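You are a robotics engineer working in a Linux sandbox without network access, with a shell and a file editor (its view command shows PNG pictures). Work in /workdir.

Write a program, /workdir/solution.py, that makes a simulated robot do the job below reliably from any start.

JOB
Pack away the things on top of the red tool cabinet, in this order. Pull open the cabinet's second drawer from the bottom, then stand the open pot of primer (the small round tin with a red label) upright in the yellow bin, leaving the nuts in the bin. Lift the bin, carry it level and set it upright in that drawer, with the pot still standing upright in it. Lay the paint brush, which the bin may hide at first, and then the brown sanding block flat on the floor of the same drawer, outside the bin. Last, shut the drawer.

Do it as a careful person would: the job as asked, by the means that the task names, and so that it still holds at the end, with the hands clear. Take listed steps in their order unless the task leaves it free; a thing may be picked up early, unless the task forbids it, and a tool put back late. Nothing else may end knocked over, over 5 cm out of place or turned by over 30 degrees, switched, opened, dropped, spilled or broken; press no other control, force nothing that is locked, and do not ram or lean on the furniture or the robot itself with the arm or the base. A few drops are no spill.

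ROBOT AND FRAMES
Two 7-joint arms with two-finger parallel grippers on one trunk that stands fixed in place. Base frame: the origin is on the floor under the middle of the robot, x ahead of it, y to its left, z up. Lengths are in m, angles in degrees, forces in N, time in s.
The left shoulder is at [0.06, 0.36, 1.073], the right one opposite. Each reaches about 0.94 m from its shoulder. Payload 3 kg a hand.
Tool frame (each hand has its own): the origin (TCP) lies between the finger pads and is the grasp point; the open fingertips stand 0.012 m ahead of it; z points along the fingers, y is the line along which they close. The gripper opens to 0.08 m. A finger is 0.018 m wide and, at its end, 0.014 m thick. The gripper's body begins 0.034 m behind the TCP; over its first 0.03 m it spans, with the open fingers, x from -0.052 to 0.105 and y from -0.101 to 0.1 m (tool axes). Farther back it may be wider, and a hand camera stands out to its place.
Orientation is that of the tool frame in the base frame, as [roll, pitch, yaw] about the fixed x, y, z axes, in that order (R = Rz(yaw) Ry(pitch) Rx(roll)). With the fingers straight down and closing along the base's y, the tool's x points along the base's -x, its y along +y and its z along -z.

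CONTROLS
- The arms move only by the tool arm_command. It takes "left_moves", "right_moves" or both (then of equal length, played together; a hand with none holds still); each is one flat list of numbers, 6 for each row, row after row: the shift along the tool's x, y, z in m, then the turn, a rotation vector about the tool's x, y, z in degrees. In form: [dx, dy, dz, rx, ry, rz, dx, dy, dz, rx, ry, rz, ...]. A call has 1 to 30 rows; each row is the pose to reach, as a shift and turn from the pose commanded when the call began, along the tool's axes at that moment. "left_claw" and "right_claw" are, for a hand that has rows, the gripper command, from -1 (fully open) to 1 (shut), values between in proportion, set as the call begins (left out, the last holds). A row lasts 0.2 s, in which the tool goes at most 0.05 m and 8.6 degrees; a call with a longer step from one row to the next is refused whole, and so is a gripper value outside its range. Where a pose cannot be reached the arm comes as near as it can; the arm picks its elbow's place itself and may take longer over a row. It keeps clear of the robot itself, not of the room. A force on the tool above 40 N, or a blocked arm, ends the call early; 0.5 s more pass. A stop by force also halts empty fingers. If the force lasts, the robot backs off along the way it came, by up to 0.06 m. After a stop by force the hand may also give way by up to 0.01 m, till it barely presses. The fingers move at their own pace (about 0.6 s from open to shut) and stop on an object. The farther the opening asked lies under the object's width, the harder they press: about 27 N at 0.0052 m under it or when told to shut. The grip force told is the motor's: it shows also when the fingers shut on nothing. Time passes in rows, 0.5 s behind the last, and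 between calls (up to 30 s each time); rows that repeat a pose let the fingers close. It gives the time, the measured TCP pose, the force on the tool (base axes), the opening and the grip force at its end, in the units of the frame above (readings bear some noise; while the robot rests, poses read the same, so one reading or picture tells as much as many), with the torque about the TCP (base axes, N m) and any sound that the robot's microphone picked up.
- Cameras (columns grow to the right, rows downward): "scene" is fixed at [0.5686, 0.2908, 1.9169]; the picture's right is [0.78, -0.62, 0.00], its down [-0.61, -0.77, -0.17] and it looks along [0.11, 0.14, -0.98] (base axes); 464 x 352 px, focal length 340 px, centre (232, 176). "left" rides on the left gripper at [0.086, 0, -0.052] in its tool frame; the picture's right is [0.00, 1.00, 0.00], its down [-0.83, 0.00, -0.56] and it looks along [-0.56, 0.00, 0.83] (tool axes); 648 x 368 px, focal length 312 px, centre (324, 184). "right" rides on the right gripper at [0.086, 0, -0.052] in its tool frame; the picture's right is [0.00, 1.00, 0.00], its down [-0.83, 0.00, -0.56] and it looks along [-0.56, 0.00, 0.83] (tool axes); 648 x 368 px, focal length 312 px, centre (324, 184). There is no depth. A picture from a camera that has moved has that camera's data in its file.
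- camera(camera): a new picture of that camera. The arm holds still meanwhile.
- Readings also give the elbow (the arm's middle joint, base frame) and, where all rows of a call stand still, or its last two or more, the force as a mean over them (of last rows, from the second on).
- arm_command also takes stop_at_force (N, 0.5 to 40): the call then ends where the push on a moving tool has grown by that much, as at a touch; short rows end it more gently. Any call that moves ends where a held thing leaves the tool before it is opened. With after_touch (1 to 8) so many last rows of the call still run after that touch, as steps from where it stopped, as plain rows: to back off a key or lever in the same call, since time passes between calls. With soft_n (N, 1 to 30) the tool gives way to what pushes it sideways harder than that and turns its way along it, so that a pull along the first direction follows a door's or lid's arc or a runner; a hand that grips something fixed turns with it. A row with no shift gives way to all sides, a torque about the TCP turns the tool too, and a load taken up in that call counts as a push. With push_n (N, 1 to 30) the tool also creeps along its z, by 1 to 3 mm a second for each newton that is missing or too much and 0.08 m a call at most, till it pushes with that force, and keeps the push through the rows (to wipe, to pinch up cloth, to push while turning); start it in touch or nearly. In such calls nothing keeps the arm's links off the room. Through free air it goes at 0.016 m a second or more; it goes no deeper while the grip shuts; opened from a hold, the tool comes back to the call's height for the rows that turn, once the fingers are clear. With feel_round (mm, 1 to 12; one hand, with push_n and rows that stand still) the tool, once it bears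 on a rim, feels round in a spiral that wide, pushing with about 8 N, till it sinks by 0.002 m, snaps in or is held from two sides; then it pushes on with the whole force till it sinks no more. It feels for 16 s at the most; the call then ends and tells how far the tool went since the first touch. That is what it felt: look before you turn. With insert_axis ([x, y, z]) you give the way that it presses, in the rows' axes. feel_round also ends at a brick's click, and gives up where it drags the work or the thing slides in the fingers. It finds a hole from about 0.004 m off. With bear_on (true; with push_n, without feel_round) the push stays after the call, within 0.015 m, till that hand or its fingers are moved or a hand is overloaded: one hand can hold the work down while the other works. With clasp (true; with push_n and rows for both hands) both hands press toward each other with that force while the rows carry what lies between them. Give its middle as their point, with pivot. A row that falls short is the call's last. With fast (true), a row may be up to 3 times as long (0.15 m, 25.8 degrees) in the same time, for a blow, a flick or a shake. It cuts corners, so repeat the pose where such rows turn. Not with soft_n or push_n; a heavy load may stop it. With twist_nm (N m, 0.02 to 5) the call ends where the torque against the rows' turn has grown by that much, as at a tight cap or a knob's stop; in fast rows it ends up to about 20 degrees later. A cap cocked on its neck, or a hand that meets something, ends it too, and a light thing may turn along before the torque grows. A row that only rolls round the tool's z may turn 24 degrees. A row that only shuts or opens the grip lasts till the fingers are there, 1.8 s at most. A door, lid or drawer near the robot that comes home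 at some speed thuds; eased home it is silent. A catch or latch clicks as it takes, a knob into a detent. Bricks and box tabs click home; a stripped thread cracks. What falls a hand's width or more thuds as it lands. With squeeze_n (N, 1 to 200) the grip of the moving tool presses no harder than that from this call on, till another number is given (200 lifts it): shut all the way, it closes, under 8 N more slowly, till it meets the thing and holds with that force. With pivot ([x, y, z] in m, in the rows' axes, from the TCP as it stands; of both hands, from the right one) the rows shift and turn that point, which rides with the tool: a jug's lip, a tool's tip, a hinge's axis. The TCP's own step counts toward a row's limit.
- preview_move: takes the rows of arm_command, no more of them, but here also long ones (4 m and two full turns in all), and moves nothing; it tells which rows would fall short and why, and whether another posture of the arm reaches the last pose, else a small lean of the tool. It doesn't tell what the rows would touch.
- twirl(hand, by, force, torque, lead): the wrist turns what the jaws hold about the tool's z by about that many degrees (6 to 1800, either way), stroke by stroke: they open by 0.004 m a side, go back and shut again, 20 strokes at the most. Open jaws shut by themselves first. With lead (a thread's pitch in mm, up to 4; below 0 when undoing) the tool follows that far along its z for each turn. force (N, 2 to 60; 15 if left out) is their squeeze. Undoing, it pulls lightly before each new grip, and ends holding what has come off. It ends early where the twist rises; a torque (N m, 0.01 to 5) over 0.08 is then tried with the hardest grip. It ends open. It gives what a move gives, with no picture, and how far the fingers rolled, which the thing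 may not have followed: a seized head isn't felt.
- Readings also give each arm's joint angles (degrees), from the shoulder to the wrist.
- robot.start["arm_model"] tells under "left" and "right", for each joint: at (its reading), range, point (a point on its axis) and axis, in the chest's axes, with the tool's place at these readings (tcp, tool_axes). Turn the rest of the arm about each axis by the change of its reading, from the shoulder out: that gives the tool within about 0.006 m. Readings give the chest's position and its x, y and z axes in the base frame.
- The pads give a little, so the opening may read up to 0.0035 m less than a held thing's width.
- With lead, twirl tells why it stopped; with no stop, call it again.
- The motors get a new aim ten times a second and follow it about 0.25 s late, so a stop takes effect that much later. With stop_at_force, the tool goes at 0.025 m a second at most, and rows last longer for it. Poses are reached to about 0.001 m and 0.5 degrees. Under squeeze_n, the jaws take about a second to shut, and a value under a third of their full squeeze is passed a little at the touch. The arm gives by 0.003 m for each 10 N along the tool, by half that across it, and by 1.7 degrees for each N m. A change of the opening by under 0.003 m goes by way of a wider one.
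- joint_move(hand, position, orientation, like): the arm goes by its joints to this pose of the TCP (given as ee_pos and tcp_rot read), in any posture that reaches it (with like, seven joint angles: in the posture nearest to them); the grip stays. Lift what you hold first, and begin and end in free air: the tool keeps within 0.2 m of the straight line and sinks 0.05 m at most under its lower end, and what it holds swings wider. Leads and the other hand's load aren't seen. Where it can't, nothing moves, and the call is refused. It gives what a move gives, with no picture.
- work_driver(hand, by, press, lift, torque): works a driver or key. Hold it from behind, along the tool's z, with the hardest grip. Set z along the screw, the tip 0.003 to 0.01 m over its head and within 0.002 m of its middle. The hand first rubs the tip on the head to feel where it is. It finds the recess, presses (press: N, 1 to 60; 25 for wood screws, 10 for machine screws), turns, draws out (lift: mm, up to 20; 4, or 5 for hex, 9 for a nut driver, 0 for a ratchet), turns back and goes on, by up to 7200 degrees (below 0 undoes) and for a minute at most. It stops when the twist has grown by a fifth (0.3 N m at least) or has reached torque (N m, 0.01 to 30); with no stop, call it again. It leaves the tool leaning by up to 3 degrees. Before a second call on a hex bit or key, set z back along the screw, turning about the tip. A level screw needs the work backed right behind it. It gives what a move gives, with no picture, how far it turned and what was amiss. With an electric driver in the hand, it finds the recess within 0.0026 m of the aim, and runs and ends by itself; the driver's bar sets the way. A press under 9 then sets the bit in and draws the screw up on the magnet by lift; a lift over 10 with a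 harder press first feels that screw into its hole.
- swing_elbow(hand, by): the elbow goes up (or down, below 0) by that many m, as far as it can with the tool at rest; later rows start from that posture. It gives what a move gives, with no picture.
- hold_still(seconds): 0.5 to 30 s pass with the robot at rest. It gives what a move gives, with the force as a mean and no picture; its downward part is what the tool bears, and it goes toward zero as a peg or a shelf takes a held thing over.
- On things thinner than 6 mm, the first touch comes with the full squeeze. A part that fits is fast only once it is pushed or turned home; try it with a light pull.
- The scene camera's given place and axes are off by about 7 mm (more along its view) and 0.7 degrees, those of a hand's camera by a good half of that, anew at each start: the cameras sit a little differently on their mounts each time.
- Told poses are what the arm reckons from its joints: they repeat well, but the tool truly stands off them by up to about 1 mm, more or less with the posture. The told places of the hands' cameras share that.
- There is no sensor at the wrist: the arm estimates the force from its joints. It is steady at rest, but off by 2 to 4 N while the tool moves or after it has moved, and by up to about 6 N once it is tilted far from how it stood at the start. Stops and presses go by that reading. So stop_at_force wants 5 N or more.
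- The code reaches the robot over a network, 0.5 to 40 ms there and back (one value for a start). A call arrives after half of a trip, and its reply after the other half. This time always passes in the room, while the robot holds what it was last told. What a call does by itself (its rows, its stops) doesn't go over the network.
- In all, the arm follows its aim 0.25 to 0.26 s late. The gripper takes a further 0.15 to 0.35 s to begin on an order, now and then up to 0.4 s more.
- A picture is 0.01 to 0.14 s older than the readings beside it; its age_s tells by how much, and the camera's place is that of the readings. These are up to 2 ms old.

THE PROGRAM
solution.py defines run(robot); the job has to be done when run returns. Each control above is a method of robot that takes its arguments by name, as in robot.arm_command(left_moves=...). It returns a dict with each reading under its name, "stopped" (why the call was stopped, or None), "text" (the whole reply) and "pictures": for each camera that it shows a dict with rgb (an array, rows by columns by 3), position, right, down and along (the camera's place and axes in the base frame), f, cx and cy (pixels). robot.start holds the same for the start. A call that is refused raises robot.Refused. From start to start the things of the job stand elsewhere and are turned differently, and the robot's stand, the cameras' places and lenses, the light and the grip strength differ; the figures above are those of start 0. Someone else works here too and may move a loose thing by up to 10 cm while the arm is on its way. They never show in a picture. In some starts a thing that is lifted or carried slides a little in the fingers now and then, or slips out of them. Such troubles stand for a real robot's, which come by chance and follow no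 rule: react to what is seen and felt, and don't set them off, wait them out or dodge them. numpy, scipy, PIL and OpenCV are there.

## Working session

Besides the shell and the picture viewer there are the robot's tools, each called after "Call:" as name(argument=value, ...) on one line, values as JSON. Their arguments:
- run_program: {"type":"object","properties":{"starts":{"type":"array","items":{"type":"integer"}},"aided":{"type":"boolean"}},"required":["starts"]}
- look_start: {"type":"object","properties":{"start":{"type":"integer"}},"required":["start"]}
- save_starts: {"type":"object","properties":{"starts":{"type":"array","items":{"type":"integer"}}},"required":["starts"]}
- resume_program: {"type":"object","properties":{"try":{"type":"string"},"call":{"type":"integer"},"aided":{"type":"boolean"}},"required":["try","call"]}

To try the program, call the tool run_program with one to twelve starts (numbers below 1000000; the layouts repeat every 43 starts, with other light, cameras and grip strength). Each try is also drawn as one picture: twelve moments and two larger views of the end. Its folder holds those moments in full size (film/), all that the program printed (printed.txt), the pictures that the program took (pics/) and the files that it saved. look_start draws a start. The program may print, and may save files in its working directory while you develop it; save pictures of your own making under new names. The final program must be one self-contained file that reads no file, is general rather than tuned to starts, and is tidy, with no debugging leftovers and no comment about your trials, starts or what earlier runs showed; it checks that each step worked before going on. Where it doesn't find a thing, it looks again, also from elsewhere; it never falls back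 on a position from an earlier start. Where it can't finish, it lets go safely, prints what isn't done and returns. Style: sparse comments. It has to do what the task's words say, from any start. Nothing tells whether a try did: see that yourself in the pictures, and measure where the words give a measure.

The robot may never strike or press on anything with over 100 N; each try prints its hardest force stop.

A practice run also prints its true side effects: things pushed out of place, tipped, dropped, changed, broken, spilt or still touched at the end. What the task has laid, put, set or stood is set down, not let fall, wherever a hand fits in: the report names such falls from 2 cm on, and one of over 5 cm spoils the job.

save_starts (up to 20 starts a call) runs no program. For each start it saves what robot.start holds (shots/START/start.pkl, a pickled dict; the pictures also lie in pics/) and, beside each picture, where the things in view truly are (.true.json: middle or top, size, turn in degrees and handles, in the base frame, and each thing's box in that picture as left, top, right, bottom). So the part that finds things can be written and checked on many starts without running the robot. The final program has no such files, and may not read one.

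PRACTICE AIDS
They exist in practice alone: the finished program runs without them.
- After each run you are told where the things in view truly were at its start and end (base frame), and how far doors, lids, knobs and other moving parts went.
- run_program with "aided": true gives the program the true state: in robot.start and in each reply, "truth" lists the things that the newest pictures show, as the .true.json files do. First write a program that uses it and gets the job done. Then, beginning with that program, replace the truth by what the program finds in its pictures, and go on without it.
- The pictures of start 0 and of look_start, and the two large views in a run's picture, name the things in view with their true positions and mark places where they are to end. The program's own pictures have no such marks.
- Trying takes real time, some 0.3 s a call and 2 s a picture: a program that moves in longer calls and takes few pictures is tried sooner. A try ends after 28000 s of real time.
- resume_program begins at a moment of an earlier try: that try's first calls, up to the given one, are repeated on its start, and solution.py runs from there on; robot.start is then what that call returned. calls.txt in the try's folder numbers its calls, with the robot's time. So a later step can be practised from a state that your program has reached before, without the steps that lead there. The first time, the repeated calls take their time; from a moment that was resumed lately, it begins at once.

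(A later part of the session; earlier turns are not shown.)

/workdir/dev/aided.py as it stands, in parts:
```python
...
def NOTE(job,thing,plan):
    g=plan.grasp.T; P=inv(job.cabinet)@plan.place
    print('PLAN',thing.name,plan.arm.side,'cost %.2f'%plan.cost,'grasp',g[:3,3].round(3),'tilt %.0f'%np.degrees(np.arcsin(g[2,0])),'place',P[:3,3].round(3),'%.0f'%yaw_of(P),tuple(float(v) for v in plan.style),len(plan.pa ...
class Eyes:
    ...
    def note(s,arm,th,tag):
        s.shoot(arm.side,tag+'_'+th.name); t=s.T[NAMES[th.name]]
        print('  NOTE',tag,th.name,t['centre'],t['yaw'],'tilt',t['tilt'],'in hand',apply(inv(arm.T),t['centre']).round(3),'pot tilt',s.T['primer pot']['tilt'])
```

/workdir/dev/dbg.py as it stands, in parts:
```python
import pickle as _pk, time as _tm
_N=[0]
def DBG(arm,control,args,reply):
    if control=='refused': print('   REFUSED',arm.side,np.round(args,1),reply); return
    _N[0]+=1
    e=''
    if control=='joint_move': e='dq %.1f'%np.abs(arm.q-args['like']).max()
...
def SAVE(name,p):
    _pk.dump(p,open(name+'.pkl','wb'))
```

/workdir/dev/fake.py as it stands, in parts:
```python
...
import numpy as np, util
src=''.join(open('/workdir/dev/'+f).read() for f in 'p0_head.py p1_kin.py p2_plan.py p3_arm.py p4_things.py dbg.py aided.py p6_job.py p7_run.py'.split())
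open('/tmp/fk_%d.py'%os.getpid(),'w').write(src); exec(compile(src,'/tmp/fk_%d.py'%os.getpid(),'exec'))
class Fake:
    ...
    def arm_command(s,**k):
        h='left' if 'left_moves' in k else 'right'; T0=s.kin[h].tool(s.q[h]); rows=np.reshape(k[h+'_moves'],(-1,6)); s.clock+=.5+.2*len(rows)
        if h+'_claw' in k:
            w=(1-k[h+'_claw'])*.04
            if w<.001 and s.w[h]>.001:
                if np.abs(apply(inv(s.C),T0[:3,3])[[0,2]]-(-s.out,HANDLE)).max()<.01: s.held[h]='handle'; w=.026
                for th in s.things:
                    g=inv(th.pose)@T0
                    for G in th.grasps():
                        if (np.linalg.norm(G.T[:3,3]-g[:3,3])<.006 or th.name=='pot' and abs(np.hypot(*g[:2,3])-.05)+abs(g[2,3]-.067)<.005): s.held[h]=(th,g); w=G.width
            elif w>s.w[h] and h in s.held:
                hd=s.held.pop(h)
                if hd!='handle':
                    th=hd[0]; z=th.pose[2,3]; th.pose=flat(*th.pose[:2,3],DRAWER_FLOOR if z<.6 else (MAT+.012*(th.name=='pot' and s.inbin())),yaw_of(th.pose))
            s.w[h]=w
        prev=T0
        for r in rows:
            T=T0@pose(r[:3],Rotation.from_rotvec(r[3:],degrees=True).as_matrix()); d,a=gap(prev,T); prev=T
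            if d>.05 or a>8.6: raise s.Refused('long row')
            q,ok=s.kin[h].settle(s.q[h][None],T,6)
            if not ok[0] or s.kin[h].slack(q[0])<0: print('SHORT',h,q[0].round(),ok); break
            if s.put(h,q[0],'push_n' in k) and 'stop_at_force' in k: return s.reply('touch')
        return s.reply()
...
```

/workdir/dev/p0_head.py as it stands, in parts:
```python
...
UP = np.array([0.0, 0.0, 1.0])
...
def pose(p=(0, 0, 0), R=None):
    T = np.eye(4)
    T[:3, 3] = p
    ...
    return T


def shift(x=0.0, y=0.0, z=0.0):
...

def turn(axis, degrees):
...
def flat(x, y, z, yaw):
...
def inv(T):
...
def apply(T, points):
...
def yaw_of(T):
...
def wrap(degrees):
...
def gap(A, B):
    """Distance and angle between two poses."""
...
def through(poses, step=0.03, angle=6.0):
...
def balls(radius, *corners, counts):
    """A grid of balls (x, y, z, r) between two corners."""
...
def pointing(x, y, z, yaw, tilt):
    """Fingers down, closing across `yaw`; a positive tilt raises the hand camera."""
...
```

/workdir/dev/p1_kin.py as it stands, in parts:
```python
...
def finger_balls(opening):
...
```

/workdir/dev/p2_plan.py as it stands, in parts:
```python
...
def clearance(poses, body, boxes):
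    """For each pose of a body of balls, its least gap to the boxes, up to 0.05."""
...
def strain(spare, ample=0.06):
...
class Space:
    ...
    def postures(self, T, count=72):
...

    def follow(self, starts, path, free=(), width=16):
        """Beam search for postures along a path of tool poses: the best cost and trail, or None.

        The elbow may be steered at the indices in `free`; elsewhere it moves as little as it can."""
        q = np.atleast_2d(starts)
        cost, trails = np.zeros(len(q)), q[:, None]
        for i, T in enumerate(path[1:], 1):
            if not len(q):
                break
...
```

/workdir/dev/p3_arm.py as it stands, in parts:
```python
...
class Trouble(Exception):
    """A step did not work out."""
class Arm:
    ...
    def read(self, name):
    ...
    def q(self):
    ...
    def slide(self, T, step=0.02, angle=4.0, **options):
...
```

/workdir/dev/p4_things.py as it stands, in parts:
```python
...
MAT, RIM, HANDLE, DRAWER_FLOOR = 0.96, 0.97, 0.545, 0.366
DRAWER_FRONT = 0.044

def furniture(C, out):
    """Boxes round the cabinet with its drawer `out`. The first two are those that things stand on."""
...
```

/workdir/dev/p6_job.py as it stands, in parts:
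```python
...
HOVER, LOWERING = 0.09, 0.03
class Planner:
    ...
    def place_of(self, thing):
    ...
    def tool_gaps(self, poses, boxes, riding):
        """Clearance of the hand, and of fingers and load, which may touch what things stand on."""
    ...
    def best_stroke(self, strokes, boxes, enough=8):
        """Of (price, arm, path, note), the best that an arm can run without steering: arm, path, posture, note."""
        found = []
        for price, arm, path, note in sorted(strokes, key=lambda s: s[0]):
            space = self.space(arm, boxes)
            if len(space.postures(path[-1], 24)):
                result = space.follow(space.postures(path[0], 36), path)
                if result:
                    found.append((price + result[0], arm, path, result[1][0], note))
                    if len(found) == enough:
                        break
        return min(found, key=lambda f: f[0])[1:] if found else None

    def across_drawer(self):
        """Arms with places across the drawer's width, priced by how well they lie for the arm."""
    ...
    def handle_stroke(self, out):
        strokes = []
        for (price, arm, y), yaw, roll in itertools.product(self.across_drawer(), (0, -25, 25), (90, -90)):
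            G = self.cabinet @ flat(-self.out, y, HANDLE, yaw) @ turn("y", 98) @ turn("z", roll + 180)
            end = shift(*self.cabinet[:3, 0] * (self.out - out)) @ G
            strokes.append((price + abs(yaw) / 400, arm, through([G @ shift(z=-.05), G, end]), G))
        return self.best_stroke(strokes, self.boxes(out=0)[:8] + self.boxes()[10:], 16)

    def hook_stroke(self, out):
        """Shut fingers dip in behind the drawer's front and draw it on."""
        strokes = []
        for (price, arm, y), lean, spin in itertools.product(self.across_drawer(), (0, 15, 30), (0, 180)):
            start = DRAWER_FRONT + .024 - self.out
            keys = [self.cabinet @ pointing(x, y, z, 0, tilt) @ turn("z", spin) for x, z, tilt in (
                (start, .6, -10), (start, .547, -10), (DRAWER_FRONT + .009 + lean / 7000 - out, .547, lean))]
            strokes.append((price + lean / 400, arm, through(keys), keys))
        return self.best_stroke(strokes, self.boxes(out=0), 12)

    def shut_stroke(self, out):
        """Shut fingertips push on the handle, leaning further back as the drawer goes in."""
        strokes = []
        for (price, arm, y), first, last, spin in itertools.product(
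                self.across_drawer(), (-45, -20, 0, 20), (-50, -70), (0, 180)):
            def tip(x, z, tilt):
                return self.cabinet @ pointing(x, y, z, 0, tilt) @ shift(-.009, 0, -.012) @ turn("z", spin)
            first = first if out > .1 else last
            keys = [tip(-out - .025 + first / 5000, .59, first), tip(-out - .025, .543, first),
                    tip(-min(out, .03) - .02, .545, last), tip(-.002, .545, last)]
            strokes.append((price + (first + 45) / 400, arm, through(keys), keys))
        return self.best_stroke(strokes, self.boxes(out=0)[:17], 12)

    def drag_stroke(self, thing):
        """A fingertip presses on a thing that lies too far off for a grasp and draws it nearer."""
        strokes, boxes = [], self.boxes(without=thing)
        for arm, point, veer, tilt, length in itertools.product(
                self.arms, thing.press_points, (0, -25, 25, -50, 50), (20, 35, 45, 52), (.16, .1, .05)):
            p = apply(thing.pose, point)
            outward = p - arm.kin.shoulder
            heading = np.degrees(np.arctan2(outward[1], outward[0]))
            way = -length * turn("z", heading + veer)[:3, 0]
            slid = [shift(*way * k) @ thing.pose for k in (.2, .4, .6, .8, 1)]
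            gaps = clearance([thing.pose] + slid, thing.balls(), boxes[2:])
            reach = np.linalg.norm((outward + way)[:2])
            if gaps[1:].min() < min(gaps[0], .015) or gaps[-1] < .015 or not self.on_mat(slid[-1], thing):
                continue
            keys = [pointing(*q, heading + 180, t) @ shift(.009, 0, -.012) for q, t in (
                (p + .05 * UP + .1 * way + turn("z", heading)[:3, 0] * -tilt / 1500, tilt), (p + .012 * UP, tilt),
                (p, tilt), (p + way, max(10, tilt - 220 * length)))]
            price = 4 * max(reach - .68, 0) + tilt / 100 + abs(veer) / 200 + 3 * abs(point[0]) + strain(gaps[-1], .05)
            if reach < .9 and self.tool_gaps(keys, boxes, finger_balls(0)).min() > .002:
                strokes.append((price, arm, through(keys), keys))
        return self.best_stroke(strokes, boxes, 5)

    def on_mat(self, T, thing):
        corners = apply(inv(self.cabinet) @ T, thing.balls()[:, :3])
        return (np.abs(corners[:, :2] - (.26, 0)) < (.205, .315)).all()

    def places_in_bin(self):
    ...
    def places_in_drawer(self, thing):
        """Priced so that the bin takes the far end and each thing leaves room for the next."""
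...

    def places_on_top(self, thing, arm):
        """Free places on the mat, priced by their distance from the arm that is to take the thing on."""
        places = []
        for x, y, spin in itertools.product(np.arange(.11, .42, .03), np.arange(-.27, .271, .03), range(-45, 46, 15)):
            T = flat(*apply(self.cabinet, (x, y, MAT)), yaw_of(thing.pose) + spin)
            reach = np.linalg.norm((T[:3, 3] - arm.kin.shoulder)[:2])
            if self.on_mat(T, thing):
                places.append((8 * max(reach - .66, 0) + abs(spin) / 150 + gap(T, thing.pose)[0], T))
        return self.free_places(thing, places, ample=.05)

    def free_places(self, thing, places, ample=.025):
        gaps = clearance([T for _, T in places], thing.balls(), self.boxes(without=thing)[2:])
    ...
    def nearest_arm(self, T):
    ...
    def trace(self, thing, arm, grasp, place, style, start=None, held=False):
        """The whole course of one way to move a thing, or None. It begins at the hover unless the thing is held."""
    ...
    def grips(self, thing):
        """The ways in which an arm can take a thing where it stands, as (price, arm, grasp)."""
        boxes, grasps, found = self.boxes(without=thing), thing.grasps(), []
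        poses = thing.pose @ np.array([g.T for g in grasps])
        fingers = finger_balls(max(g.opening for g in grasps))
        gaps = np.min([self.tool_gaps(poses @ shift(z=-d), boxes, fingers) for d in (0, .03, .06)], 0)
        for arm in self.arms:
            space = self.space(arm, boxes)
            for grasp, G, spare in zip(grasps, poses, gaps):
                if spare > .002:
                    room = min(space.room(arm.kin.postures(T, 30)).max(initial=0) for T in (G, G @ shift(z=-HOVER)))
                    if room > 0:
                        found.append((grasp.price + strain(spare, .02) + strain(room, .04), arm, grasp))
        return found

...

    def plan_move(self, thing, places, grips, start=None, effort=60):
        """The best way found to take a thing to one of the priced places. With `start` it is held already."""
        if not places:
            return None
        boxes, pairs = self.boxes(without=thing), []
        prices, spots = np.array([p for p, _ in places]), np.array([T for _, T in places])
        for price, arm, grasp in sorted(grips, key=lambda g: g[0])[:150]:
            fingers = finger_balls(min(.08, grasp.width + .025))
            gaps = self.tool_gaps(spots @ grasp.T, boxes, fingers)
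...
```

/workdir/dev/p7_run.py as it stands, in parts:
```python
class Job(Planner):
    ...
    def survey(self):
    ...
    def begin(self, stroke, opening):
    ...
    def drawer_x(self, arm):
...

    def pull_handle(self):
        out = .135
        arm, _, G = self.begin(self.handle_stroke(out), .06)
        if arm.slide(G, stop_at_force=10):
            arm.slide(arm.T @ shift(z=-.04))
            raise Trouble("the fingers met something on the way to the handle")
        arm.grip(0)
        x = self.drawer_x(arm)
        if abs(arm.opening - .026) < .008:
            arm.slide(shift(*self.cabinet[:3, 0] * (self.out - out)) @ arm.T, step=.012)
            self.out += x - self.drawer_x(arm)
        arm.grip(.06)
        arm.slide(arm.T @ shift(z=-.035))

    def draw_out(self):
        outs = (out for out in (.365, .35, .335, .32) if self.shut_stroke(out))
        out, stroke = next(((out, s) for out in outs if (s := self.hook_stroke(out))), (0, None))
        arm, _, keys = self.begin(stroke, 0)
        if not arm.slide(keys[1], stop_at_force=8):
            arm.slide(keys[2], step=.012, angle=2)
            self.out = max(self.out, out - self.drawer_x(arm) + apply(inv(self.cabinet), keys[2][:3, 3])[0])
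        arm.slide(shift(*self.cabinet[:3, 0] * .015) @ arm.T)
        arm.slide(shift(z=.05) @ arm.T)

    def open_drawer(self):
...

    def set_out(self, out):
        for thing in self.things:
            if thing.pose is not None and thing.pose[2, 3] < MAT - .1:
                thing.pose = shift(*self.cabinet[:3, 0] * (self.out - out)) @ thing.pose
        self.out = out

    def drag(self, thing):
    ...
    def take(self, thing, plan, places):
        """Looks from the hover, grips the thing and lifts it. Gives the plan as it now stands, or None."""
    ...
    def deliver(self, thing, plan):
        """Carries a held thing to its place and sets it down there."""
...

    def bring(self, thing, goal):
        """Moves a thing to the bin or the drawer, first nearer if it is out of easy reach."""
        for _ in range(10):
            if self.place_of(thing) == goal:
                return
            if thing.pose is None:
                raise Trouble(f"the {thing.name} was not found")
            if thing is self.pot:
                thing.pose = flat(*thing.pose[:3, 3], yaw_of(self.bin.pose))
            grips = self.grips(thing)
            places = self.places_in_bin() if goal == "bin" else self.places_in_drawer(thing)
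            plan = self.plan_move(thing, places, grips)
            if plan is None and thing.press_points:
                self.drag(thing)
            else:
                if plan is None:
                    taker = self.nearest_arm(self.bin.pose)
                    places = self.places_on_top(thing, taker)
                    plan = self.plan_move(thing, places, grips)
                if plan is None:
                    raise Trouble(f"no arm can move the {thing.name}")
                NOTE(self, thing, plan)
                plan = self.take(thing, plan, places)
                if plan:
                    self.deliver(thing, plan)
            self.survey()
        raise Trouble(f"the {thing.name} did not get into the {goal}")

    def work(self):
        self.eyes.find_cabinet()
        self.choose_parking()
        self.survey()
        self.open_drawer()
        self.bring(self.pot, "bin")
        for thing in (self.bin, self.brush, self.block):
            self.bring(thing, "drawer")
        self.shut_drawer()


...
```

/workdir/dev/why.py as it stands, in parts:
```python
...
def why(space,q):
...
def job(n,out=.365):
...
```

```bash
cd /workdir/dev; python - <<'E'
s=open('p6_job.py').read()
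i=s.index('    def plan_move(')
s=s[:i]+'''    def plan_move(self, thing, places, grips, start=None, effort=70):
        """The best way found to take a thing to one of the priced places. With `start` it is held already."""
        if not places or not grips:
            return None
        boxes = self.boxes(without=thing)
        spaces = {arm: self.space(arm, boxes) for arm in self.arms}
        spots = np.array([T for _, T in places])
        yaws = yaw_of(spots.transpose(1, 2, 0))
        gaps = np.array([self.tool_gaps(spots @ grasp.T, boxes, finger_balls(min(.08, grasp.width + .025)))
                         for _, _, grasp in grips])
        prices = np.add.outer([g[0] for g in grips], [p[0] for p in places])
        prices += strain(gaps, .02) + np.abs(wrap(yaws - yaw_of(thing.pose))) / 600
        queue, best = np.where(gaps > .005, prices, np.inf), None
        while effort > 0:
            g, p = np.unravel_index(np.argmin(queue), queue.shape)
            if queue[g, p] + .45 >= (best.cost if best else np.inf):
                break
            _, arm, grasp = grips[g]
            plan, styles = None, self.styles(thing, spots[p])
            over = shift(z=min(MAT + styles[0].lift - spots[p, 2, 3], .2)) @ spots[p]
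            room = spaces[arm].best_room(spots[p] @ grasp.T, over @ grasp.T)
            if room > 0:
                plan = next(filter(None, (self.trace(thing, arm, grasp, spots[p], style, start, start is not None)
                                          for style in styles)), None)
            effort -= .03 if room <= 0 else 5 if plan else 2
            if plan:
                plan = plan._replace(cost=prices[g, p] + plan.cost + strain(room, .03))
                best = plan if best is None or plan.cost < best.cost else best
            alike = np.exp(-np.linalg.norm(spots[:, :3, 3] - spots[p, :3, 3], axis=1) / .08
                           - np.abs(wrap(yaws - yaws[p])) / 30)
            queue[g] += alike * (.4 if room > 0 else .1)
            queue[g, p] = np.inf
        return best

    def can_fill(self, arm, bin_pose):
        """How freely the arm could lower the pot into a bin that stands there."""
        space = self.space(arm, furniture(self.cabinet, self.out))
        poses = [bin_pose @ pointing(.05, 0, .079, yaw, 10) for yaw in (90, -90)]
        return max(space.best_room(T, shift(z=.135) @ T) for T in poses)
'''
s=s.replace('''                    room = min(space.room(arm.kin.postures(T, 30)).max(initial=0) for T in (G, G @ shift(z=-HOVER)))
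''','''                    room = space.best_room(G, G @ shift(z=-HOVER))
''')
s=s.replace('''        space = self.space(arm, boxes)
        starts = space''','''        space = self.space(arm, boxes)
        if not all(len(arm.kin.postures(T, 30)) for T in path[::2]):
            return None
        starts = space''')
s=s.replace('''            strokes.append((price + abs(yaw) / 400, arm, through([G @ shift(z=-.05), G, end]), G))
        return self.best_stroke(strokes, self.boxes(out=0)[:8] + self.boxes()[10:], 16)''','''            strokes.append((price + abs(yaw) / 400, arm, through([G @ shift(z=-.04), G, end @ shift(z=-.025)]), G))
        return self.best_stroke(strokes, self.boxes(), 16)''')
s=s.replace('''            strokes.append((price + lean / 400, arm, through(keys), keys))
        return self.best_stroke(strokes, self.boxes(out=0), 12)''','''            keys.append(shift(*self.cabinet[:3, 0] * .03 + .045 * UP) @ keys[-1])
            strokes.append((price + lean / 400, arm, through(keys), keys))
        return self.best_stroke(strokes, self.boxes(), 12)''')
s=s.replace('''            strokes.append((price + (first + 45) / 400, arm, through(keys), keys))
        return self.best_stroke(strokes, self.boxes(out=0)[:17], 12)''','''            if self.tool_gaps(keys[1], furniture(self.cabinet, out), finger_balls(0))[0] > .003:
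                strokes.append((price + (first + 45) / 400, arm, through(keys), keys))
        return self.best_stroke(strokes, furniture(self.cabinet, 0), 12)''')
s=s.replace('''    def places_on_top(self, thing, arm):
        """Free places on the mat, priced by their distance from the arm that is to take the thing on."""
        places = []
        for x, y, spin in itertools.product(np.arange(.11, .42, .03), np.arange(-.27, .271, .03), range(-45, 46, 15)):
            T = flat(*apply(self.cabinet, (x, y, MAT)), yaw_of(thing.pose) + spin)
            reach = np.linalg.norm((T[:3, 3] - arm.kin.shoulder)[:2])
            if self.on_mat(T, thing):
                places.append((8 * max(reach - .66, 0) + abs(spin) / 150 + gap(T, thing.pose)[0], T))
        return self.free_places(thing, places, ample=.05)
''','''    def places_on_top(self, thing, arm):
        """Other free places on the mat, priced by their distance from the arm that is to take the thing on."""
        places, outline = [], thing.balls()
        for x, y, spin in itertools.product(np.arange(.11, .42, .03), np.arange(-.27, .271, .03), range(-90, 91, 15)):
            T = flat(*apply(self.cabinet, (x, y, MAT)), yaw_of(thing.pose) + spin)
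            reach = np.linalg.norm((T[:3, 3] - arm.kin.shoulder)[:2])
            way = np.linalg.norm(T[:3, 3] - thing.pose[:3, 3])
            if self.on_mat(T, outline) and (way > .035 or thing is self.bin and abs(spin) > 20):
                places.append((8 * max(reach - .66, 0) + way, T))
        return self.free_places(thing, places, ample=.05)
''')
s=s.replace('''    def on_mat(self, T, thing):
        corners = apply(inv(self.cabinet) @ T, thing.balls()[:, :3])''','''    def on_mat(self, T, outline):
        corners = apply(inv(self.cabinet) @ T, outline[:, :3])''')
s=s.replace('self.on_mat(slid[-1], thing)','self.on_mat(slid[-1], outline)').replace('''        strokes, boxes = [], self.boxes(without=thing)
        for arm, point''','''        strokes, boxes, outline = [], self.boxes(without=thing), thing.balls()
        for arm, point''').replace('clearance([thing.pose] + slid, thing.balls(), boxes[2:])','clearance([thing.pose] + slid, outline, boxes[2:])')
open('p6_job.py','w').write(s)

s=open('p2_plan.py').read()
s=s.replace('''    def follow(''','''    def best_room(self, *poses):
        """The room of the best posture at the tightest of some tool poses."""
        options = [self.kin.postures(T, 30) for T in poses]
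        return min(self.room(q).max() for q in options) if all(map(len, options)) else -1.0

    def follow(''')
open('p2_plan.py','w').write(s)

s=open('p7_run.py').read()
s=s.replace('''        arm.slide(arm.T @ shift(z=-.035))
''','''        arm.slide(arm.T @ shift(z=-.025))
''')
s=s.replace('''        arm.slide(shift(*self.cabinet[:3, 0] * .015) @ arm.T)
        arm.slide(shift(z=.05) @ arm.T)
''','''        arm.slide(shift(*self.cabinet[:3, 0] * .03 + .045 * UP) @ arm.T)
''')
i=s.index('    def bring('); k=s.index('    def work(')
s=s[:i]+'''    def next_move(self, thing, goal):
        """The thing to move next and its places: the goal if that can be reached, else somewhere handier."""
        if goal == "bin":
            thing.pose = flat(*thing.pose[:3, 3], yaw_of(self.bin.pose))
            takers = [arm for arm in self.arms if self.can_fill(arm, self.bin.pose) > .005]
            if not takers:
                arm = self.nearest_arm(self.bin.pose)
                places = sorted(self.places_on_top(self.bin, arm), key=lambda p: p[0])[:300]
                yield self.bin, [(price + strain(room, .08), T) for price, T in places
                                 if (room := self.can_fill(arm, T)) > .02]
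            else:
                yield thing, self.places_in_bin()
            yield thing, self.places_on_top(thing, (takers or [self.nearest_arm(self.bin.pose)])[0])
        else:
            yield thing, self.places_in_drawer(thing)
            if not thing.press_points:
                yield thing, self.places_on_top(thing, self.nearest_arm(thing.pose))

    def bring(self, thing, goal):
        """Moves a thing to the bin or the drawer, first nearer if it is out of easy reach."""
        for _ in range(8):
            if self.place_of(thing) == goal:
                return
            if thing.pose is None:
                raise Trouble(f"the {thing.name} was not found")
            for moving, places in self.next_move(thing, goal):
                plan = self.plan_move(moving, places, self.grips(moving))
                if plan:
                    NOTE(self, moving, plan)
                    plan = self.take(moving, plan, places)
                    if plan:
                        self.deliver(moving, plan)
                    break
            else:
                if not thing.press_points:
                    raise Trouble(f"no arm can move the {thing.name}")
                self.drag(thing)
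            self.survey()
        raise Trouble(f"the {thing.name} did not get into the {goal}")

'''+s[k:]
open('p7_run.py','w').write(s)
E
time python fake.py 2>&1 | cut -c1-400
```

```text
0: ok calls 228 clock 287 cpu 27 room 0.008 plans 5 drags 0 short 0 outs ['0.365'] end 0.000
1: ok calls 237 clock 302 cpu 30 room 0.004 plans 5 drags 0 short 0 outs ['0.365'] end 0.000
2: TROUBLE the drawer did not come open calls 34 clock 37 cpu 11 room 0.013 plans 0 drags 0 short 0 outs ['0.135'] end 0.135
3: ok calls 208 clock 271 cpu 14 room 0.004 plans 4 drags 0 short 0 outs ['0.365'] end 0.000
4: TROUBLE the drawer did not come open calls 38 clock 42 cpu 10 room 0.013 plans 0 drags 0 short 0 outs ['0.135'] end 0.135
5: TROUBLE the drawer did not come open calls 37 clock 41 cpu 8 room 0.013 plans 0 drags 0 short 0 outs ['0.135'] end 0.135
6: TROUBLE the drawer did not come open calls 37 clock 41 cpu 10 room 0.017 plans 0 drags 0 short 0 outs ['0.135'] end 0.135
7: TROUBLE the drawer did not come open calls 33 clock 36 cpu 9 room 0.013 plans 0 drags 0 short 0 outs ['0.135'] end 0.135
8: TROUBLE the drawer did not come open calls 11 clock 6 cpu 1 room 0.080 plans 0 drags 0 short 0 outs ['0.000'] end 0.000
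9: TROUBLE the drawer did not come open calls 33 clock 36 cpu 9 room 0.013 plans 0 drags 0 short 0 outs ['0.135'] end 0.135
10: TROUBLE the drawer did not come open calls 37 clock 41 cpu 12 room 0.013 plans 0 drags 0 short 0 outs ['0.135'] end 0.135
11: TROUBLE the drawer did not come open calls 39 clock 44 cpu 11 room 0.013 plans 0 drags 0 short 0 outs ['0.135'] end 0.135
12: TROUBLE the drawer did not come open calls 37 clock 41 cpu 12 room 0.013 plans 0 drags 0 short 0 outs ['0.135'] end 0.135
13: ok calls 201 clock 263 cpu 27 room 0.011 plans 4 drags 0 short 0 outs ['0.365'] end 0.000
14: TROUBLE no arm can move the pot calls 50 clock 65 cpu 6 room 0.010 plans 0 drags 0 short 0 outs ['0.365'] end 0.365
15: TROUBLE no arm can move the pot calls 59 clock 77 cpu 5 room 0.013 plans 0 drags 0 short 0 outs ['0.365'] end 0.365
16: TROUBLE the drawer did not come open calls 11 clock 6 cpu 1 room 0.080 plans 0 drags 0 short 0 outs ['0.000'] end 0.000
17: TROUBLE the drawer did not come open calls 33 clock 36 cpu 9 room 0.013 plans 0 drags 0 short 0 outs ['0.135'] end 0.135
18: TROUBLE the drawer did not come open calls 39 clock 44 cpu 8 room 0.013 plans 0 drags 0 short 0 outs ['0.135'] end 0.135
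19: ok calls 205 clock 270 cpu 36 room 0.005 plans 4 drags 0 short 0 outs ['0.365'] end 0.000
20: TROUBLE the drawer did not come open calls 37 clock 41 cpu 8 room 0.013 plans 0 drags 0 short 0 outs ['0.135'] end 0.135
21: TROUBLE the drawer did not come open calls 34 clock 37 cpu 9 room 0.017 plans 0 drags 0 short 0 outs ['0.135'] end 0.135
22: ok calls 216 clock 277 cpu 75 room 0.005 plans 4 drags 0 short 0 outs ['0.365'] end 0.000
23: TROUBLE the drawer did not come open calls 34 clock 37 cpu 10 room 0.013 plans 0 drags 0 short 0 outs ['0.135'] end 0.135
24: TROUBLE the drawer did not come open calls 39 clock 44 cpu 12 room 0.013 plans 0 drags 0 short 0 outs ['0.135'] end 0.135
25: TROUBLE the drawer did not come open calls 11 clock 6 cpu 1 room 0.080 plans 0 drags 0 short 0 outs ['0.000'] end 0.000
26: TROUBLE the drawer did not come open calls 35 clock 38 cpu 12 room 0.013 plans 0 drags 0 short 0 outs ['0.135'] end 0.135
27: TROUBLE the drawer did not come open calls 33 clock 36 cpu 12 room 0.013 plans 0 drags 0 short 0 outs ['0.135'] end 0.135
28: TROUBLE the drawer did not come open calls 32 clock 35 cpu 11 room 0.013 plans 0 drags 0 short 0 outs ['0.135'] end 0.135
29: TROUBLE the drawer did not come open calls 36 clock 40 cpu 13 room 0.013 plans 0 drags 0 short 0 outs ['0.135'] end 0.135
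30: TROUBLE the drawer did not come open calls 33 clock 36 cpu 10 room 0.013 plans 0 drags 0 short 0 outs ['0.135'] end 0.135
31: TROUBLE the drawer did not come open calls 36 clock 40 cpu 10 room 0.013 plans 0 drags 0 short 0 outs ['0.135'] end 0.135
32: TROUBLE the drawer did not come open calls 36 clock 40 cpu 9 room 0.013 plans 0 drags 0 short 0 outs ['0.135'] end 0.135
33: TROUBLE the drawer did not come open calls 36 clock 40 cpu 9 room 0.013 plans 0 drags 0 short 0 outs ['0.135'] end 0.135
34: ok calls 238 clock 308 cpu 26 room 0.006 plans 5 drags 0 short 0 outs ['0.365'] end 0.000
35: TROUBLE the drawer did not come open calls 38 clock 43 cpu 11 room 0.013 plans 0 drags 0 short 0 outs ['0.135'] end 0.135
36: TROUBLE the drawer did not come open calls 32 clock 35 cpu 9 room 0.013 plans 0 drags 0 short 0 outs ['0.135'] end 0.135
37: TROUBLE the drawer did not come open calls 37 clock 41 cpu 13 room 0.013 plans 0 drags 0 short 0 outs ['0.135'] end 0.135
38: TROUBLE the drawer did not come open calls 34 clock 37 cpu 12 room 0.016 plans 0 drags 0 short 0 outs ['0.135'] end 0.135
39: TROUBLE the drawer did not come open calls 37 clock 41 cpu 10 room 0.013 plans 0 drags 0 short 0 outs ['0.135'] end 0.135
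40: TROUBLE the drawer did not come open calls 35 clock 39 cpu 13 room 0.013 plans 0 drags 0 short 0 outs ['0.135'] end 0.135
41: TROUBLE the drawer did not come open calls 36 clock 40 cpu 13 room 0.013 plans 0 drags 0 short 0 outs ['0.135'] end 0.135
42: TROUBLE the drawer did not come open calls 38 clock 43 cpu 11 room 0.013 plans 0 drags 0 short 0 outs ['0.135'] end 0.135
real	4m55.542s
user	9m35.699s
sys	0m1.352s
```

```bash
cd /workdir/dev; cat > t5.py <<'E'
from why import *
seen={}
for n in range(43):
    o,a=util.cab(n); k=(tuple(o.round(2)),a)
    if k in seen: continue
    seen[k]=n
def ev(n):
    f,j=job(n,0); r=f'{n} {util.cab(n)[0]} {util.cab(n)[1]:.0f} handle '
    r+=''.join('X' if j.handle_stroke(o) else '.' for o in (.08,.1,.12,.135,.16))
    j.out=.135; r+=' hook '+''.join('X' if j.hook_stroke(o) else '.' for o in (.28,.32,.335,.35,.365))
    r+=' shut '+''.join('X' if j.shut_stroke(o) else '.' for o in (.2,.28,.32,.335,.35,.365))
    return r
from multiprocessing import Pool
with Pool(2) as p:
    for r in p.imap(ev,seen.values()): print(r)
E
python t5.py
```

```text
0 [0.571 0.288] 45 handle XXXXX hook XXXXX shut XXXXXX
1 [0.571 0.218] 45 handle XXXXX hook XXXXX shut XXXXXX
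2 [ 0.558 -0.3  ] -0 handle XXXXX hook XXXXX shut X.....
3 [0.571 0.43 ] 45 handle XXXXX hook XXXXX shut XXXXXX
4 [0.558 0.05 ] -0 handle XXXXX hook XXXXX shut X.....
5 [0.558 0.15 ] -0 handle XXXXX hook XXXXX shut X.....
6 [0.608 0.1  ] -0 handle XXXXX hook XXXXX shut XX....
7 [0.558 0.25 ] -0 handle XXXXX hook XXXXX shut X.....
8 [ 0.508 -0.1  ] -0 handle XX... hook XXXX. shut ......
11 [ 0.558 -0.05 ] -0 handle XXXXX hook XXXXX shut X.....
13 [0.536 0.253] 45 handle XXXXX hook XXXXX shut XXXXXX
14 [0.571 0.147] 45 handle XXXXX hook XXXXX shut XXXXXX
16 [0.508 0.1  ] -0 handle XX... hook XXXX. shut ......
18 [ 0.558 -0.25 ] -0 handle XXXXX hook XXXXX shut X.....
19 [0.642 0.218] 45 handle XXXXX hook XXXXX shut XXXXXX
22 [0.501 0.501] 45 handle XXXXX hook XXXXX shut XXXXXX
25 [0.508 0.2  ] -0 handle XX... hook XXXX. shut ......
28 [0.508 0.3  ] -0 handle XXXXX hook XXXX. shut ......
31 [ 0.558 -0.15 ] -0 handle XXXXX hook XXXXX shut X.....
```

```bash
cd /workdir/dev; python - <<'E'
s=open('p6_job.py').read()
i=s.index('    def hook_stroke('); k=s.index('    def drag_stroke(')
s=s[:i]+'''    def hook_stroke(self, out):
        """Shut fingers dip in behind the drawer's front and draw it on."""
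        strokes, start = [], DRAWER_FRONT + .024 - self.out
        for (price, arm, y), first, last, spin in itertools.product(
                self.across_drawer(), (-10, -22), (0, 15, 30), (0, 180)):
            keys = [self.cabinet @ pointing(x, y, z, 0, tilt) @ turn("z", spin) for x, z, tilt in (
                (start, .595, first), (start, .547, first), (DRAWER_FRONT + .009 + last / 7000 - out, .547, last))]
            keys.append(shift(*self.cabinet[:3, 0] * .03 + .045 * UP) @ keys[-1])
            strokes.append((price + (last - first) / 400, arm, through(keys), keys))
        return self.best_stroke(strokes, self.boxes(), 12)

    def shut_stroke(self, out):
        """Shut fingertips push on the handle, leaning further back as the drawer goes in."""
        strokes = []
        for (price, arm, y), first, spin in itertools.product(self.across_drawer(), (-45, -20, 0, 15, 30), (0, 180)):
            start = -out - .024 - max(first, 0) / 3000
            places = [(start + max(first, 0) / 2000, .58, first), (start, .572, first), (start, .541, first)]
            if out > .2:
                places.append((-.17, .541, min(first, 0)))
            places += [(-min(out, .03) - .02, .545, -48), (-.002, .545, -48)]
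            keys = [self.cabinet @ pointing(x, y, z, 0, tilt) @ shift(-.009, 0, -.012) @ turn("z", spin)
                    for x, z, tilt in places]
            if self.tool_gaps(keys[:3], furniture(self.cabinet, out), finger_balls(0)).min() > .003:
                strokes.append((price + (first + 45) / 400, arm, through(keys), keys))
        return self.best_stroke(strokes, furniture(self.cabinet, 0), 12)

'''+s[k:]
s=s.replace('(0, -25, 25), (90, -90)','(0, -28, 28), (90, -90)')
open('p6_job.py','w').write(s)
s=open('t5.py').read()
s=s.replace("j.out=.135; r+=","j.out=.1; r+=").replace("(.2,.28,.32,.335,.35,.365)","(.02,.1,.2,.28,.3,.32,.335,.35,.365)")
open('t5.py','w').write(s)
E
python t5.py
```

```text
0 [0.571 0.288] 45 handle XXXXX hook ..... shut .........
1 [0.571 0.218] 45 handle XXXXX hook ..... shut .........
2 [ 0.558 -0.3  ] -0 handle XXXXX hook ..... shut .........
3 [0.571 0.43 ] 45 handle XXXXX hook ..... shut .........
4 [0.558 0.05 ] -0 handle XXXXX hook ..... shut .........
5 [0.558 0.15 ] -0 handle XXXXX hook ..... shut .........
6 [0.608 0.1  ] -0 handle XXXXX hook ..... shut .........
7 [0.558 0.25 ] -0 handle XXXXX hook ..... shut .........
8 [ 0.508 -0.1  ] -0 handle XXX.. hook ..... shut .........
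11 [ 0.558 -0.05 ] -0 handle XXXXX hook ..... shut .........
13 [0.536 0.253] 45 handle XXXXX hook ..... shut .........
14 [0.571 0.147] 45 handle XXXXX hook ..... shut .........
16 [0.508 0.1  ] -0 handle XXXX. hook ..... shut .........
18 [ 0.558 -0.25 ] -0 handle XXXXX hook ..... shut .........
19 [0.642 0.218] 45 handle XXXXX hook ..... shut .........
22 [0.501 0.501] 45 handle XXXXX hook ..... shut .........
25 [0.508 0.2  ] -0 handle XXXX. hook ..... shut .........
28 [0.508 0.3  ] -0 handle XXXXX hook ..... shut .........
31 [ 0.558 -0.15 ] -0 handle XXXXX hook ..... shut .........
```

```bash
cd /workdir/dev; sed -i 's/@ shift(-.009, 0, -.012) @ turn("z", spin)/@ shift(.009, 0, -.012) @ turn("z", spin)/' p6_job.py; sed -i 's/j.out=.1; r+=/j.out=.12; r+=/' t5.py; python t5.py
```

```text
0 [0.571 0.288] 45 handle XXXXX hook XXXXX shut XXXXXXXXX
1 [0.571 0.218] 45 handle XXXXX hook XXXXX shut XXXXXXXXX
2 [ 0.558 -0.3  ] -0 handle XXXXX hook XXXXX shut XXXX.....
3 [0.571 0.43 ] 45 handle XXXXX hook XXXXX shut XXXXXXXXX
4 [0.558 0.05 ] -0 handle XXXXX hook XXXXX shut XXXX.....
5 [0.558 0.15 ] -0 handle XXXXX hook XXXXX shut XXXX.....
6 [0.608 0.1  ] -0 handle XXXXX hook XXXXX shut XXXXXXX..
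7 [0.558 0.25 ] -0 handle XXXXX hook XXXXX shut XXXX.....
8 [ 0.508 -0.1  ] -0 handle XXX.. hook XXXX. shut XXX......
11 [ 0.558 -0.05 ] -0 handle XXXXX hook XXXXX shut XXXX.....
13 [0.536 0.253] 45 handle XXXXX hook XXXXX shut XXXXXXXXX
14 [0.571 0.147] 45 handle XXXXX hook XXXXX shut XXXXXXXXX
16 [0.508 0.1  ] -0 handle XXXX. hook XXXX. shut XXX......
18 [ 0.558 -0.25 ] -0 handle XXXXX hook XXXXX shut XXXX.....
19 [0.642 0.218] 45 handle XXXXX hook XXXXX shut XXXXXXXXX
22 [0.501 0.501] 45 handle XXXXX hook XXXXX shut XXXXXXXXX
25 [0.508 0.2  ] -0 handle XXXX. hook XXXX. shut XXX......
28 [0.508 0.3  ] -0 handle XXXXX hook XXXX. shut XXX......
31 [ 0.558 -0.15 ] -0 handle XXXXX hook XXXXX shut XXXX.....
```

```bash
cd /workdir/dev; python - <<'E'
from why import *
for n in (4,16):
  f,j=job(n)
  for out in (.32,.35):
    for first in (15,25,35):
      for spin in (0,180):
        start = -out - .024 - max(first, 0) / 3000
        places = [(start + max(first, 0) / 2000, .58, first), (start, .572, first), (start, .541, first)]
        best=[]
        for y in (-.2,0,.2):
          keys = [j.cabinet @ pointing(x, y, z, 0, tilt) @ shift(.009, 0, -.012) @ turn("z", spin) for x, z, tilt in places]
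          for a in j.arms:
            sp=j.space(a,furniture(j.cabinet,0)); q=a.kin.postures(keys[0],72)
            if len(q): r=sp.room(q); best.append(why(sp,q[r.argmax()]))
        print(n,out,first,spin,j.tool_gaps(keys, furniture(j.cabinet, out), finger_balls(0)).round(3),max(best))
E
```

```text
4 0.32 15 0 [-0.007  0.001  0.017] (-0.007, [(-0.007, 'stand0', 'link7'), (0.102, 'stand1', 'link4')])
4 0.32 15 180 [0.016 0.019 0.017] (0.016, [(0.016, 'stand0', 'link7'), (0.086, 'box6', 'link3')])
4 0.32 25 0 [-0.019 -0.011  0.014] (-0.019, [(-0.019, 'stand0', 'link7'), (0.064, 'stand1', 'link7')])
4 0.32 25 180 [0.03  0.024 0.013] (0.03, [(0.03, 'stand0', 'link7'), (0.111, 'stand1', 'link7')])
4 0.32 35 0 [-0.009 -0.02   0.003] (-0.009, [(-0.009, 'stand0', 'link7'), (0.108, 'box6', 'link4')])
4 0.32 35 180 [0.029 0.02  0.011] (0.044, [(0.044, 'stand0', 'link7'), (0.119, 'stand3', 'link2')])
4 0.35 15 0 [-0.007  0.001  0.017] (-0.007, [(-0.007, 'stand0', 'link7'), (0.081, 'stand1', 'link4')])
4 0.35 15 180 [0.008 0.006 0.017] (-0.005, [(-0.005, 'stand0', 'link6'), (0.035, 'stand4', 'link7')])
4 0.35 25 0 [-0.019 -0.011  0.014] (-0.019, [(-0.019, 'stand0', 'link7'), (0.074, 'stand5', 'link5')])
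4 0.35 25 180 [0.007 0.012 0.013] (0.007, [(0.007, 'stand0', 'link7'), (0.092, 'stand5', 'link4')])
4 0.35 35 0 [-0.028 -0.02   0.003] (-0.028, [(-0.028, 'stand0', 'link7'), (0.109, 'stand5', 'link5')])
4 0.35 35 180 [0.02  0.014 0.011] (0.02, [(0.02, 'stand0', 'link7'), (0.113, 'stand5', 'link7')])
16 0.32 15 0 [-0.008 -0.005  0.017] (-0.025, [(-0.025, 'stand0', 'link6'), (0.032, 'stand1', 'link7')])
16 0.32 15 180 [-0.008 -0.005  0.017] (-0.025, [(-0.025, 'stand0', 'link6'), (0.019, 'limit', 3)])
16 0.32 25 0 [-0.019 -0.011  0.014] (-0.019, [(-0.019, 'stand0', 'link7'), (0.046, 'stand1', 'link7')])
16 0.32 25 180 [0.004 0.005 0.013] (0.001, [(0.001, 'stand0', 'link6'), (0.029, 'limit', 3)])
16 0.32 35 0 [-0.028 -0.02   0.003] (-0.028, [(-0.028, 'stand0', 'link7'), (0.063, 'stand1', 'link7')])
16 0.32 35 180 [0.006 0.012 0.011] (0.006, [(0.006, 'stand0', 'link7'), (0.097, 'stand1', 'link7')])
16 0.35 15 0 [-0.014 -0.006  0.017] (-0.055, [(-0.055, 'stand0', 'link6'), (0.014, 'stand1', 'link7')])
16 0.35 15 180 [-0.014 -0.006  0.017] (-0.055, [(-0.055, 'stand0', 'link6'), (0.044, 'stand1', 'link7')])
16 0.35 25 0 [-0.019 -0.011  0.014] (-0.029, [(-0.029, 'stand0', 'link6'), (0.025, 'stand1', 'link7')])
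16 0.35 25 180 [-0.009 -0.002  0.013] (-0.029, [(-0.029, 'stand0', 'link6'), (0.051, 'limit', 3)])
16 0.35 35 0 [-0.028 -0.02   0.003] (-0.028, [(-0.028, 'stand0', 'link7'), (0.04, 'stand1', 'link7')])
16 0.35 35 180 [0.004 0.006 0.011] (-0.005, [(-0.005, 'stand0', 'link6'), (0.036, 'limit', 3)])
```

```bash
cd /workdir/dev; python - <<'E'
s=open('p6_job.py').read()
i=s.index('    def hook_stroke('); k=s.index('    def drag_stroke(')
s=s[:i]+'''    def wall_stroke(self, out):
        """The fingers pinch a side wall of the drawer and run it to `out`."""
        strokes, way = [], self.out - out
        for arm, side, inner, tilt, spin in itertools.product(
                self.arms, (-1, 1), (-.05, -.07, -.1, -.13), (-25, -12, 0, 12), (0, 180)):
            x = inner - max(way, 0)
            if x > DRAWER_FRONT + .018 - self.out:
                G = self.cabinet @ pointing(x, side * WALL, WALL_TOP - .006, 0, tilt) @ turn("z", spin)
                end = shift(*self.cabinet[:3, 0] * way) @ G
                path = through([G @ shift(z=-.045), G, end, end @ shift(z=-.04)])
                strokes.append((abs(tilt + 6) / 200 + np.linalg.norm(G[:2, 3] - arm.kin.shoulder[:2]) / 8, arm, path, G))
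        return self.best_stroke(strokes, self.boxes(out=max(out, self.out)) + self.boxes()[8:10] * (way < 0), 16)

    def shut_stroke(self):
        """Shut fingertips push the handle home."""
        strokes = []
        for (price, arm, y), tilt, spin in itertools.product(self.across_drawer(), (-46, -58, -72), (0, 180)):
            keys = [self.cabinet @ pointing(x, y, HANDLE, 0, tilt) @ shift(.009, 0, -.012) @ turn("z", spin)
                    for x in (-self.out - .03, -min(self.out, .025) - .004, -.002)]
            strokes.append((price, arm, through(keys), keys))
        return self.best_stroke(strokes, furniture(self.cabinet, 0), 12)

'''+s[k:]
open('p6_job.py','w').write(s)
s=open('p4_things.py').read()
s=s.replace('DRAWER_FRONT = 0.044','DRAWER_FRONT, WALL, WALL_TOP = 0.044, 0.291, 0.548')
open('p4_things.py','w').write(s)
s=open('p7_run.py').read()
i=s.index('    def pull_handle('); k=s.index('    def set_out(')
s=s[:i]+'''    def run_drawer(self, stroke, out, opening, width):
        """Grips the handle or a side wall and runs the drawer to `out`."""
        arm, _, G = self.begin(stroke, opening)
        self.eyes.note(arm, self.pot, "drawer")
        if not arm.slide(G, stop_at_force=10):
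            arm.grip(0)
            x = self.drawer_x(arm)
            self.eyes.note(arm, self.pot, "drawergrip")
            if width / 4 < arm.opening < width + .01:
                arm.slide(shift(*self.cabinet[:3, 0] * (self.out - out)) @ arm.T, step=.012)
                self.set_out(self.out + x - self.drawer_x(arm))
            arm.grip(opening)
        arm.slide(arm.T @ shift(z=-.025 if width > .02 else -.04))

    def open_drawer(self):
        full = min(.368, -apply(inv(self.cabinet), (0, 0, 0))[0] - .15)
        for _ in range(7):
            if self.out > full - .015:
                return
            if self.out < .11:
                outs, plan, grip = (.16, .14, .12), self.handle_stroke, (.06, .026)
            else:
                outs, plan, grip = (full, (full + self.out) / 2), self.wall_stroke, (.04, .006)
            out, stroke = next(((out, s) for out in outs if (s := plan(out))), (0, None))
            self.run_drawer(stroke, out, *grip)
            self.survey()
        raise Trouble("the drawer did not come open")

    def push_home(self, stroke):
        arm, _, (start, near, home) = self.begin(stroke, 0)
        self.eyes.note(arm, self.pot, "push")
        if not arm.slide(near, step=.01):
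            arm.slide(shift(*self.cabinet[:3, 0] * .012) @ home, step=.005, stop_at_force=18)
        self.set_out(max(0.0, self.cabinet[:3, 0] @ (home[:3, 3] - arm.T[:3, 3]) - .002))
        arm.slide(shift(*self.cabinet[:3, 0] * -.025) @ arm.T)

    def shut_drawer(self):
        for _ in range(7):
            stroke = self.shut_stroke() if self.out < .25 else None
            if stroke:
                self.push_home(stroke)
            else:
                outs = [out for out in (.13, .18, self.out - .1) if .12 < out < self.out - .02]
                out, stroke = next(((out, s) for out in outs if (s := self.wall_stroke(out))), (0, None))
                self.run_drawer(stroke, out, .04, .006)
            self.survey()
            if self.out < .006:
                return
        raise Trouble("the drawer did not shut")

'''+s[k:]
open('p7_run.py','w').write(s)
s=open('fake.py').read()
s=s.replace("""s.held[h]='handle'; w=.026
""","""s.held[h]='handle'; w=.026
                if np.abs(np.abs(apply(inv(s.C),T0[:3,3])[1:])-(WALL,.542)).max()<.005: s.held[h]='handle'; w=.006
""")
open('fake.py','w').write(s)
s=open('t5.py').read()
i=s.index("    j.out=.12"); k=s.index("    return r")
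s=s[:i]+'''    for o0 in (.12,.14,.24):
        j.out=o0; r+=' wall%g '%o0+''.join('X' if j.wall_stroke(o) else '.' for o in (.25,.3,.358))
    j.out=.36; r+=' in '+''.join('X' if j.wall_stroke(o) else '.' for o in (.26,.18,.13))
    r+=' shut '
    for j.out in (.02,.1,.13,.18,.24): r+='X' if j.shut_stroke() else '.'
'''+s[k:]
open('t5.py','w').write(s)
E
python t5.py
```

```text
0 [0.571 0.288] 45 handle XXXXX wall0.12 ... wall0.14 ... wall0.24 XXX in XX. shut XXXXX
1 [0.571 0.218] 45 handle XXXXX wall0.12 ... wall0.14 XXX wall0.24 XXX in XX. shut XXXXX
2 [ 0.558 -0.3  ] -0 handle XXXXX wall0.12 XXX wall0.14 XXX wall0.24 XXX in XXX shut XX...
3 [0.571 0.43 ] 45 handle XXXXX wall0.12 XXX wall0.14 XXX wall0.24 XXX in XXX shut XXXXX
4 [0.558 0.05 ] -0 handle XXXXX wall0.12 X.. wall0.14 XX. wall0.24 XXX in XX. shut XX...
5 [0.558 0.15 ] -0 handle XXXXX wall0.12 XX. wall0.14 XXX wall0.24 XXX in XX. shut XX...
6 [0.608 0.1  ] -0 handle XXXXX wall0.12 XX. wall0.14 XXX wall0.24 XXX in XXX shut XXX..
7 [0.558 0.25 ] -0 handle XXXXX wall0.12 XXX wall0.14 XXX wall0.24 XXX in XXX shut XX...
8 [ 0.508 -0.1  ] -0 handle XXX.. wall0.12 X.. wall0.14 XX. wall0.24 XXX in X.. shut X....
11 [ 0.558 -0.05 ] -0 handle XXXXX wall0.12 X.. wall0.14 XX. wall0.24 XXX in XX. shut XX...
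13 [0.536 0.253] 45 handle XXXXX wall0.12 XXX wall0.14 XXX wall0.24 XXX in XXX shut XXXXX
14 [0.571 0.147] 45 handle XXXXX wall0.12 XXX wall0.14 XXX wall0.24 XXX in XXX shut XXXXX
16 [0.508 0.1  ] -0 handle XXXX. wall0.12 X.. wall0.14 XX. wall0.24 XXX in X.. shut X....
18 [ 0.558 -0.25 ] -0 handle XXXXX wall0.12 XXX wall0.14 XXX wall0.24 XXX in XXX shut XX...
19 [0.642 0.218] 45 handle XXXXX wall0.12 XX. wall0.14 XX. wall0.24 XXX in XX. shut XXXXX
22 [0.501 0.501] 45 handle XXXXX wall0.12 XXX wall0.14 XXX wall0.24 XXX in XXX shut XXXXX
25 [0.508 0.2  ] -0 handle XXXX. wall0.12 X.. wall0.14 XX. wall0.24 XXX in XX. shut X....
28 [0.508 0.3  ] -0 handle XXXXX wall0.12 XXX wall0.14 XXX wall0.24 XXX in XXX shut X....
31 [ 0.558 -0.15 ] -0 handle XXXXX wall0.12 X.. wall0.14 XXX wall0.24 XXX in XX. shut XX...
```

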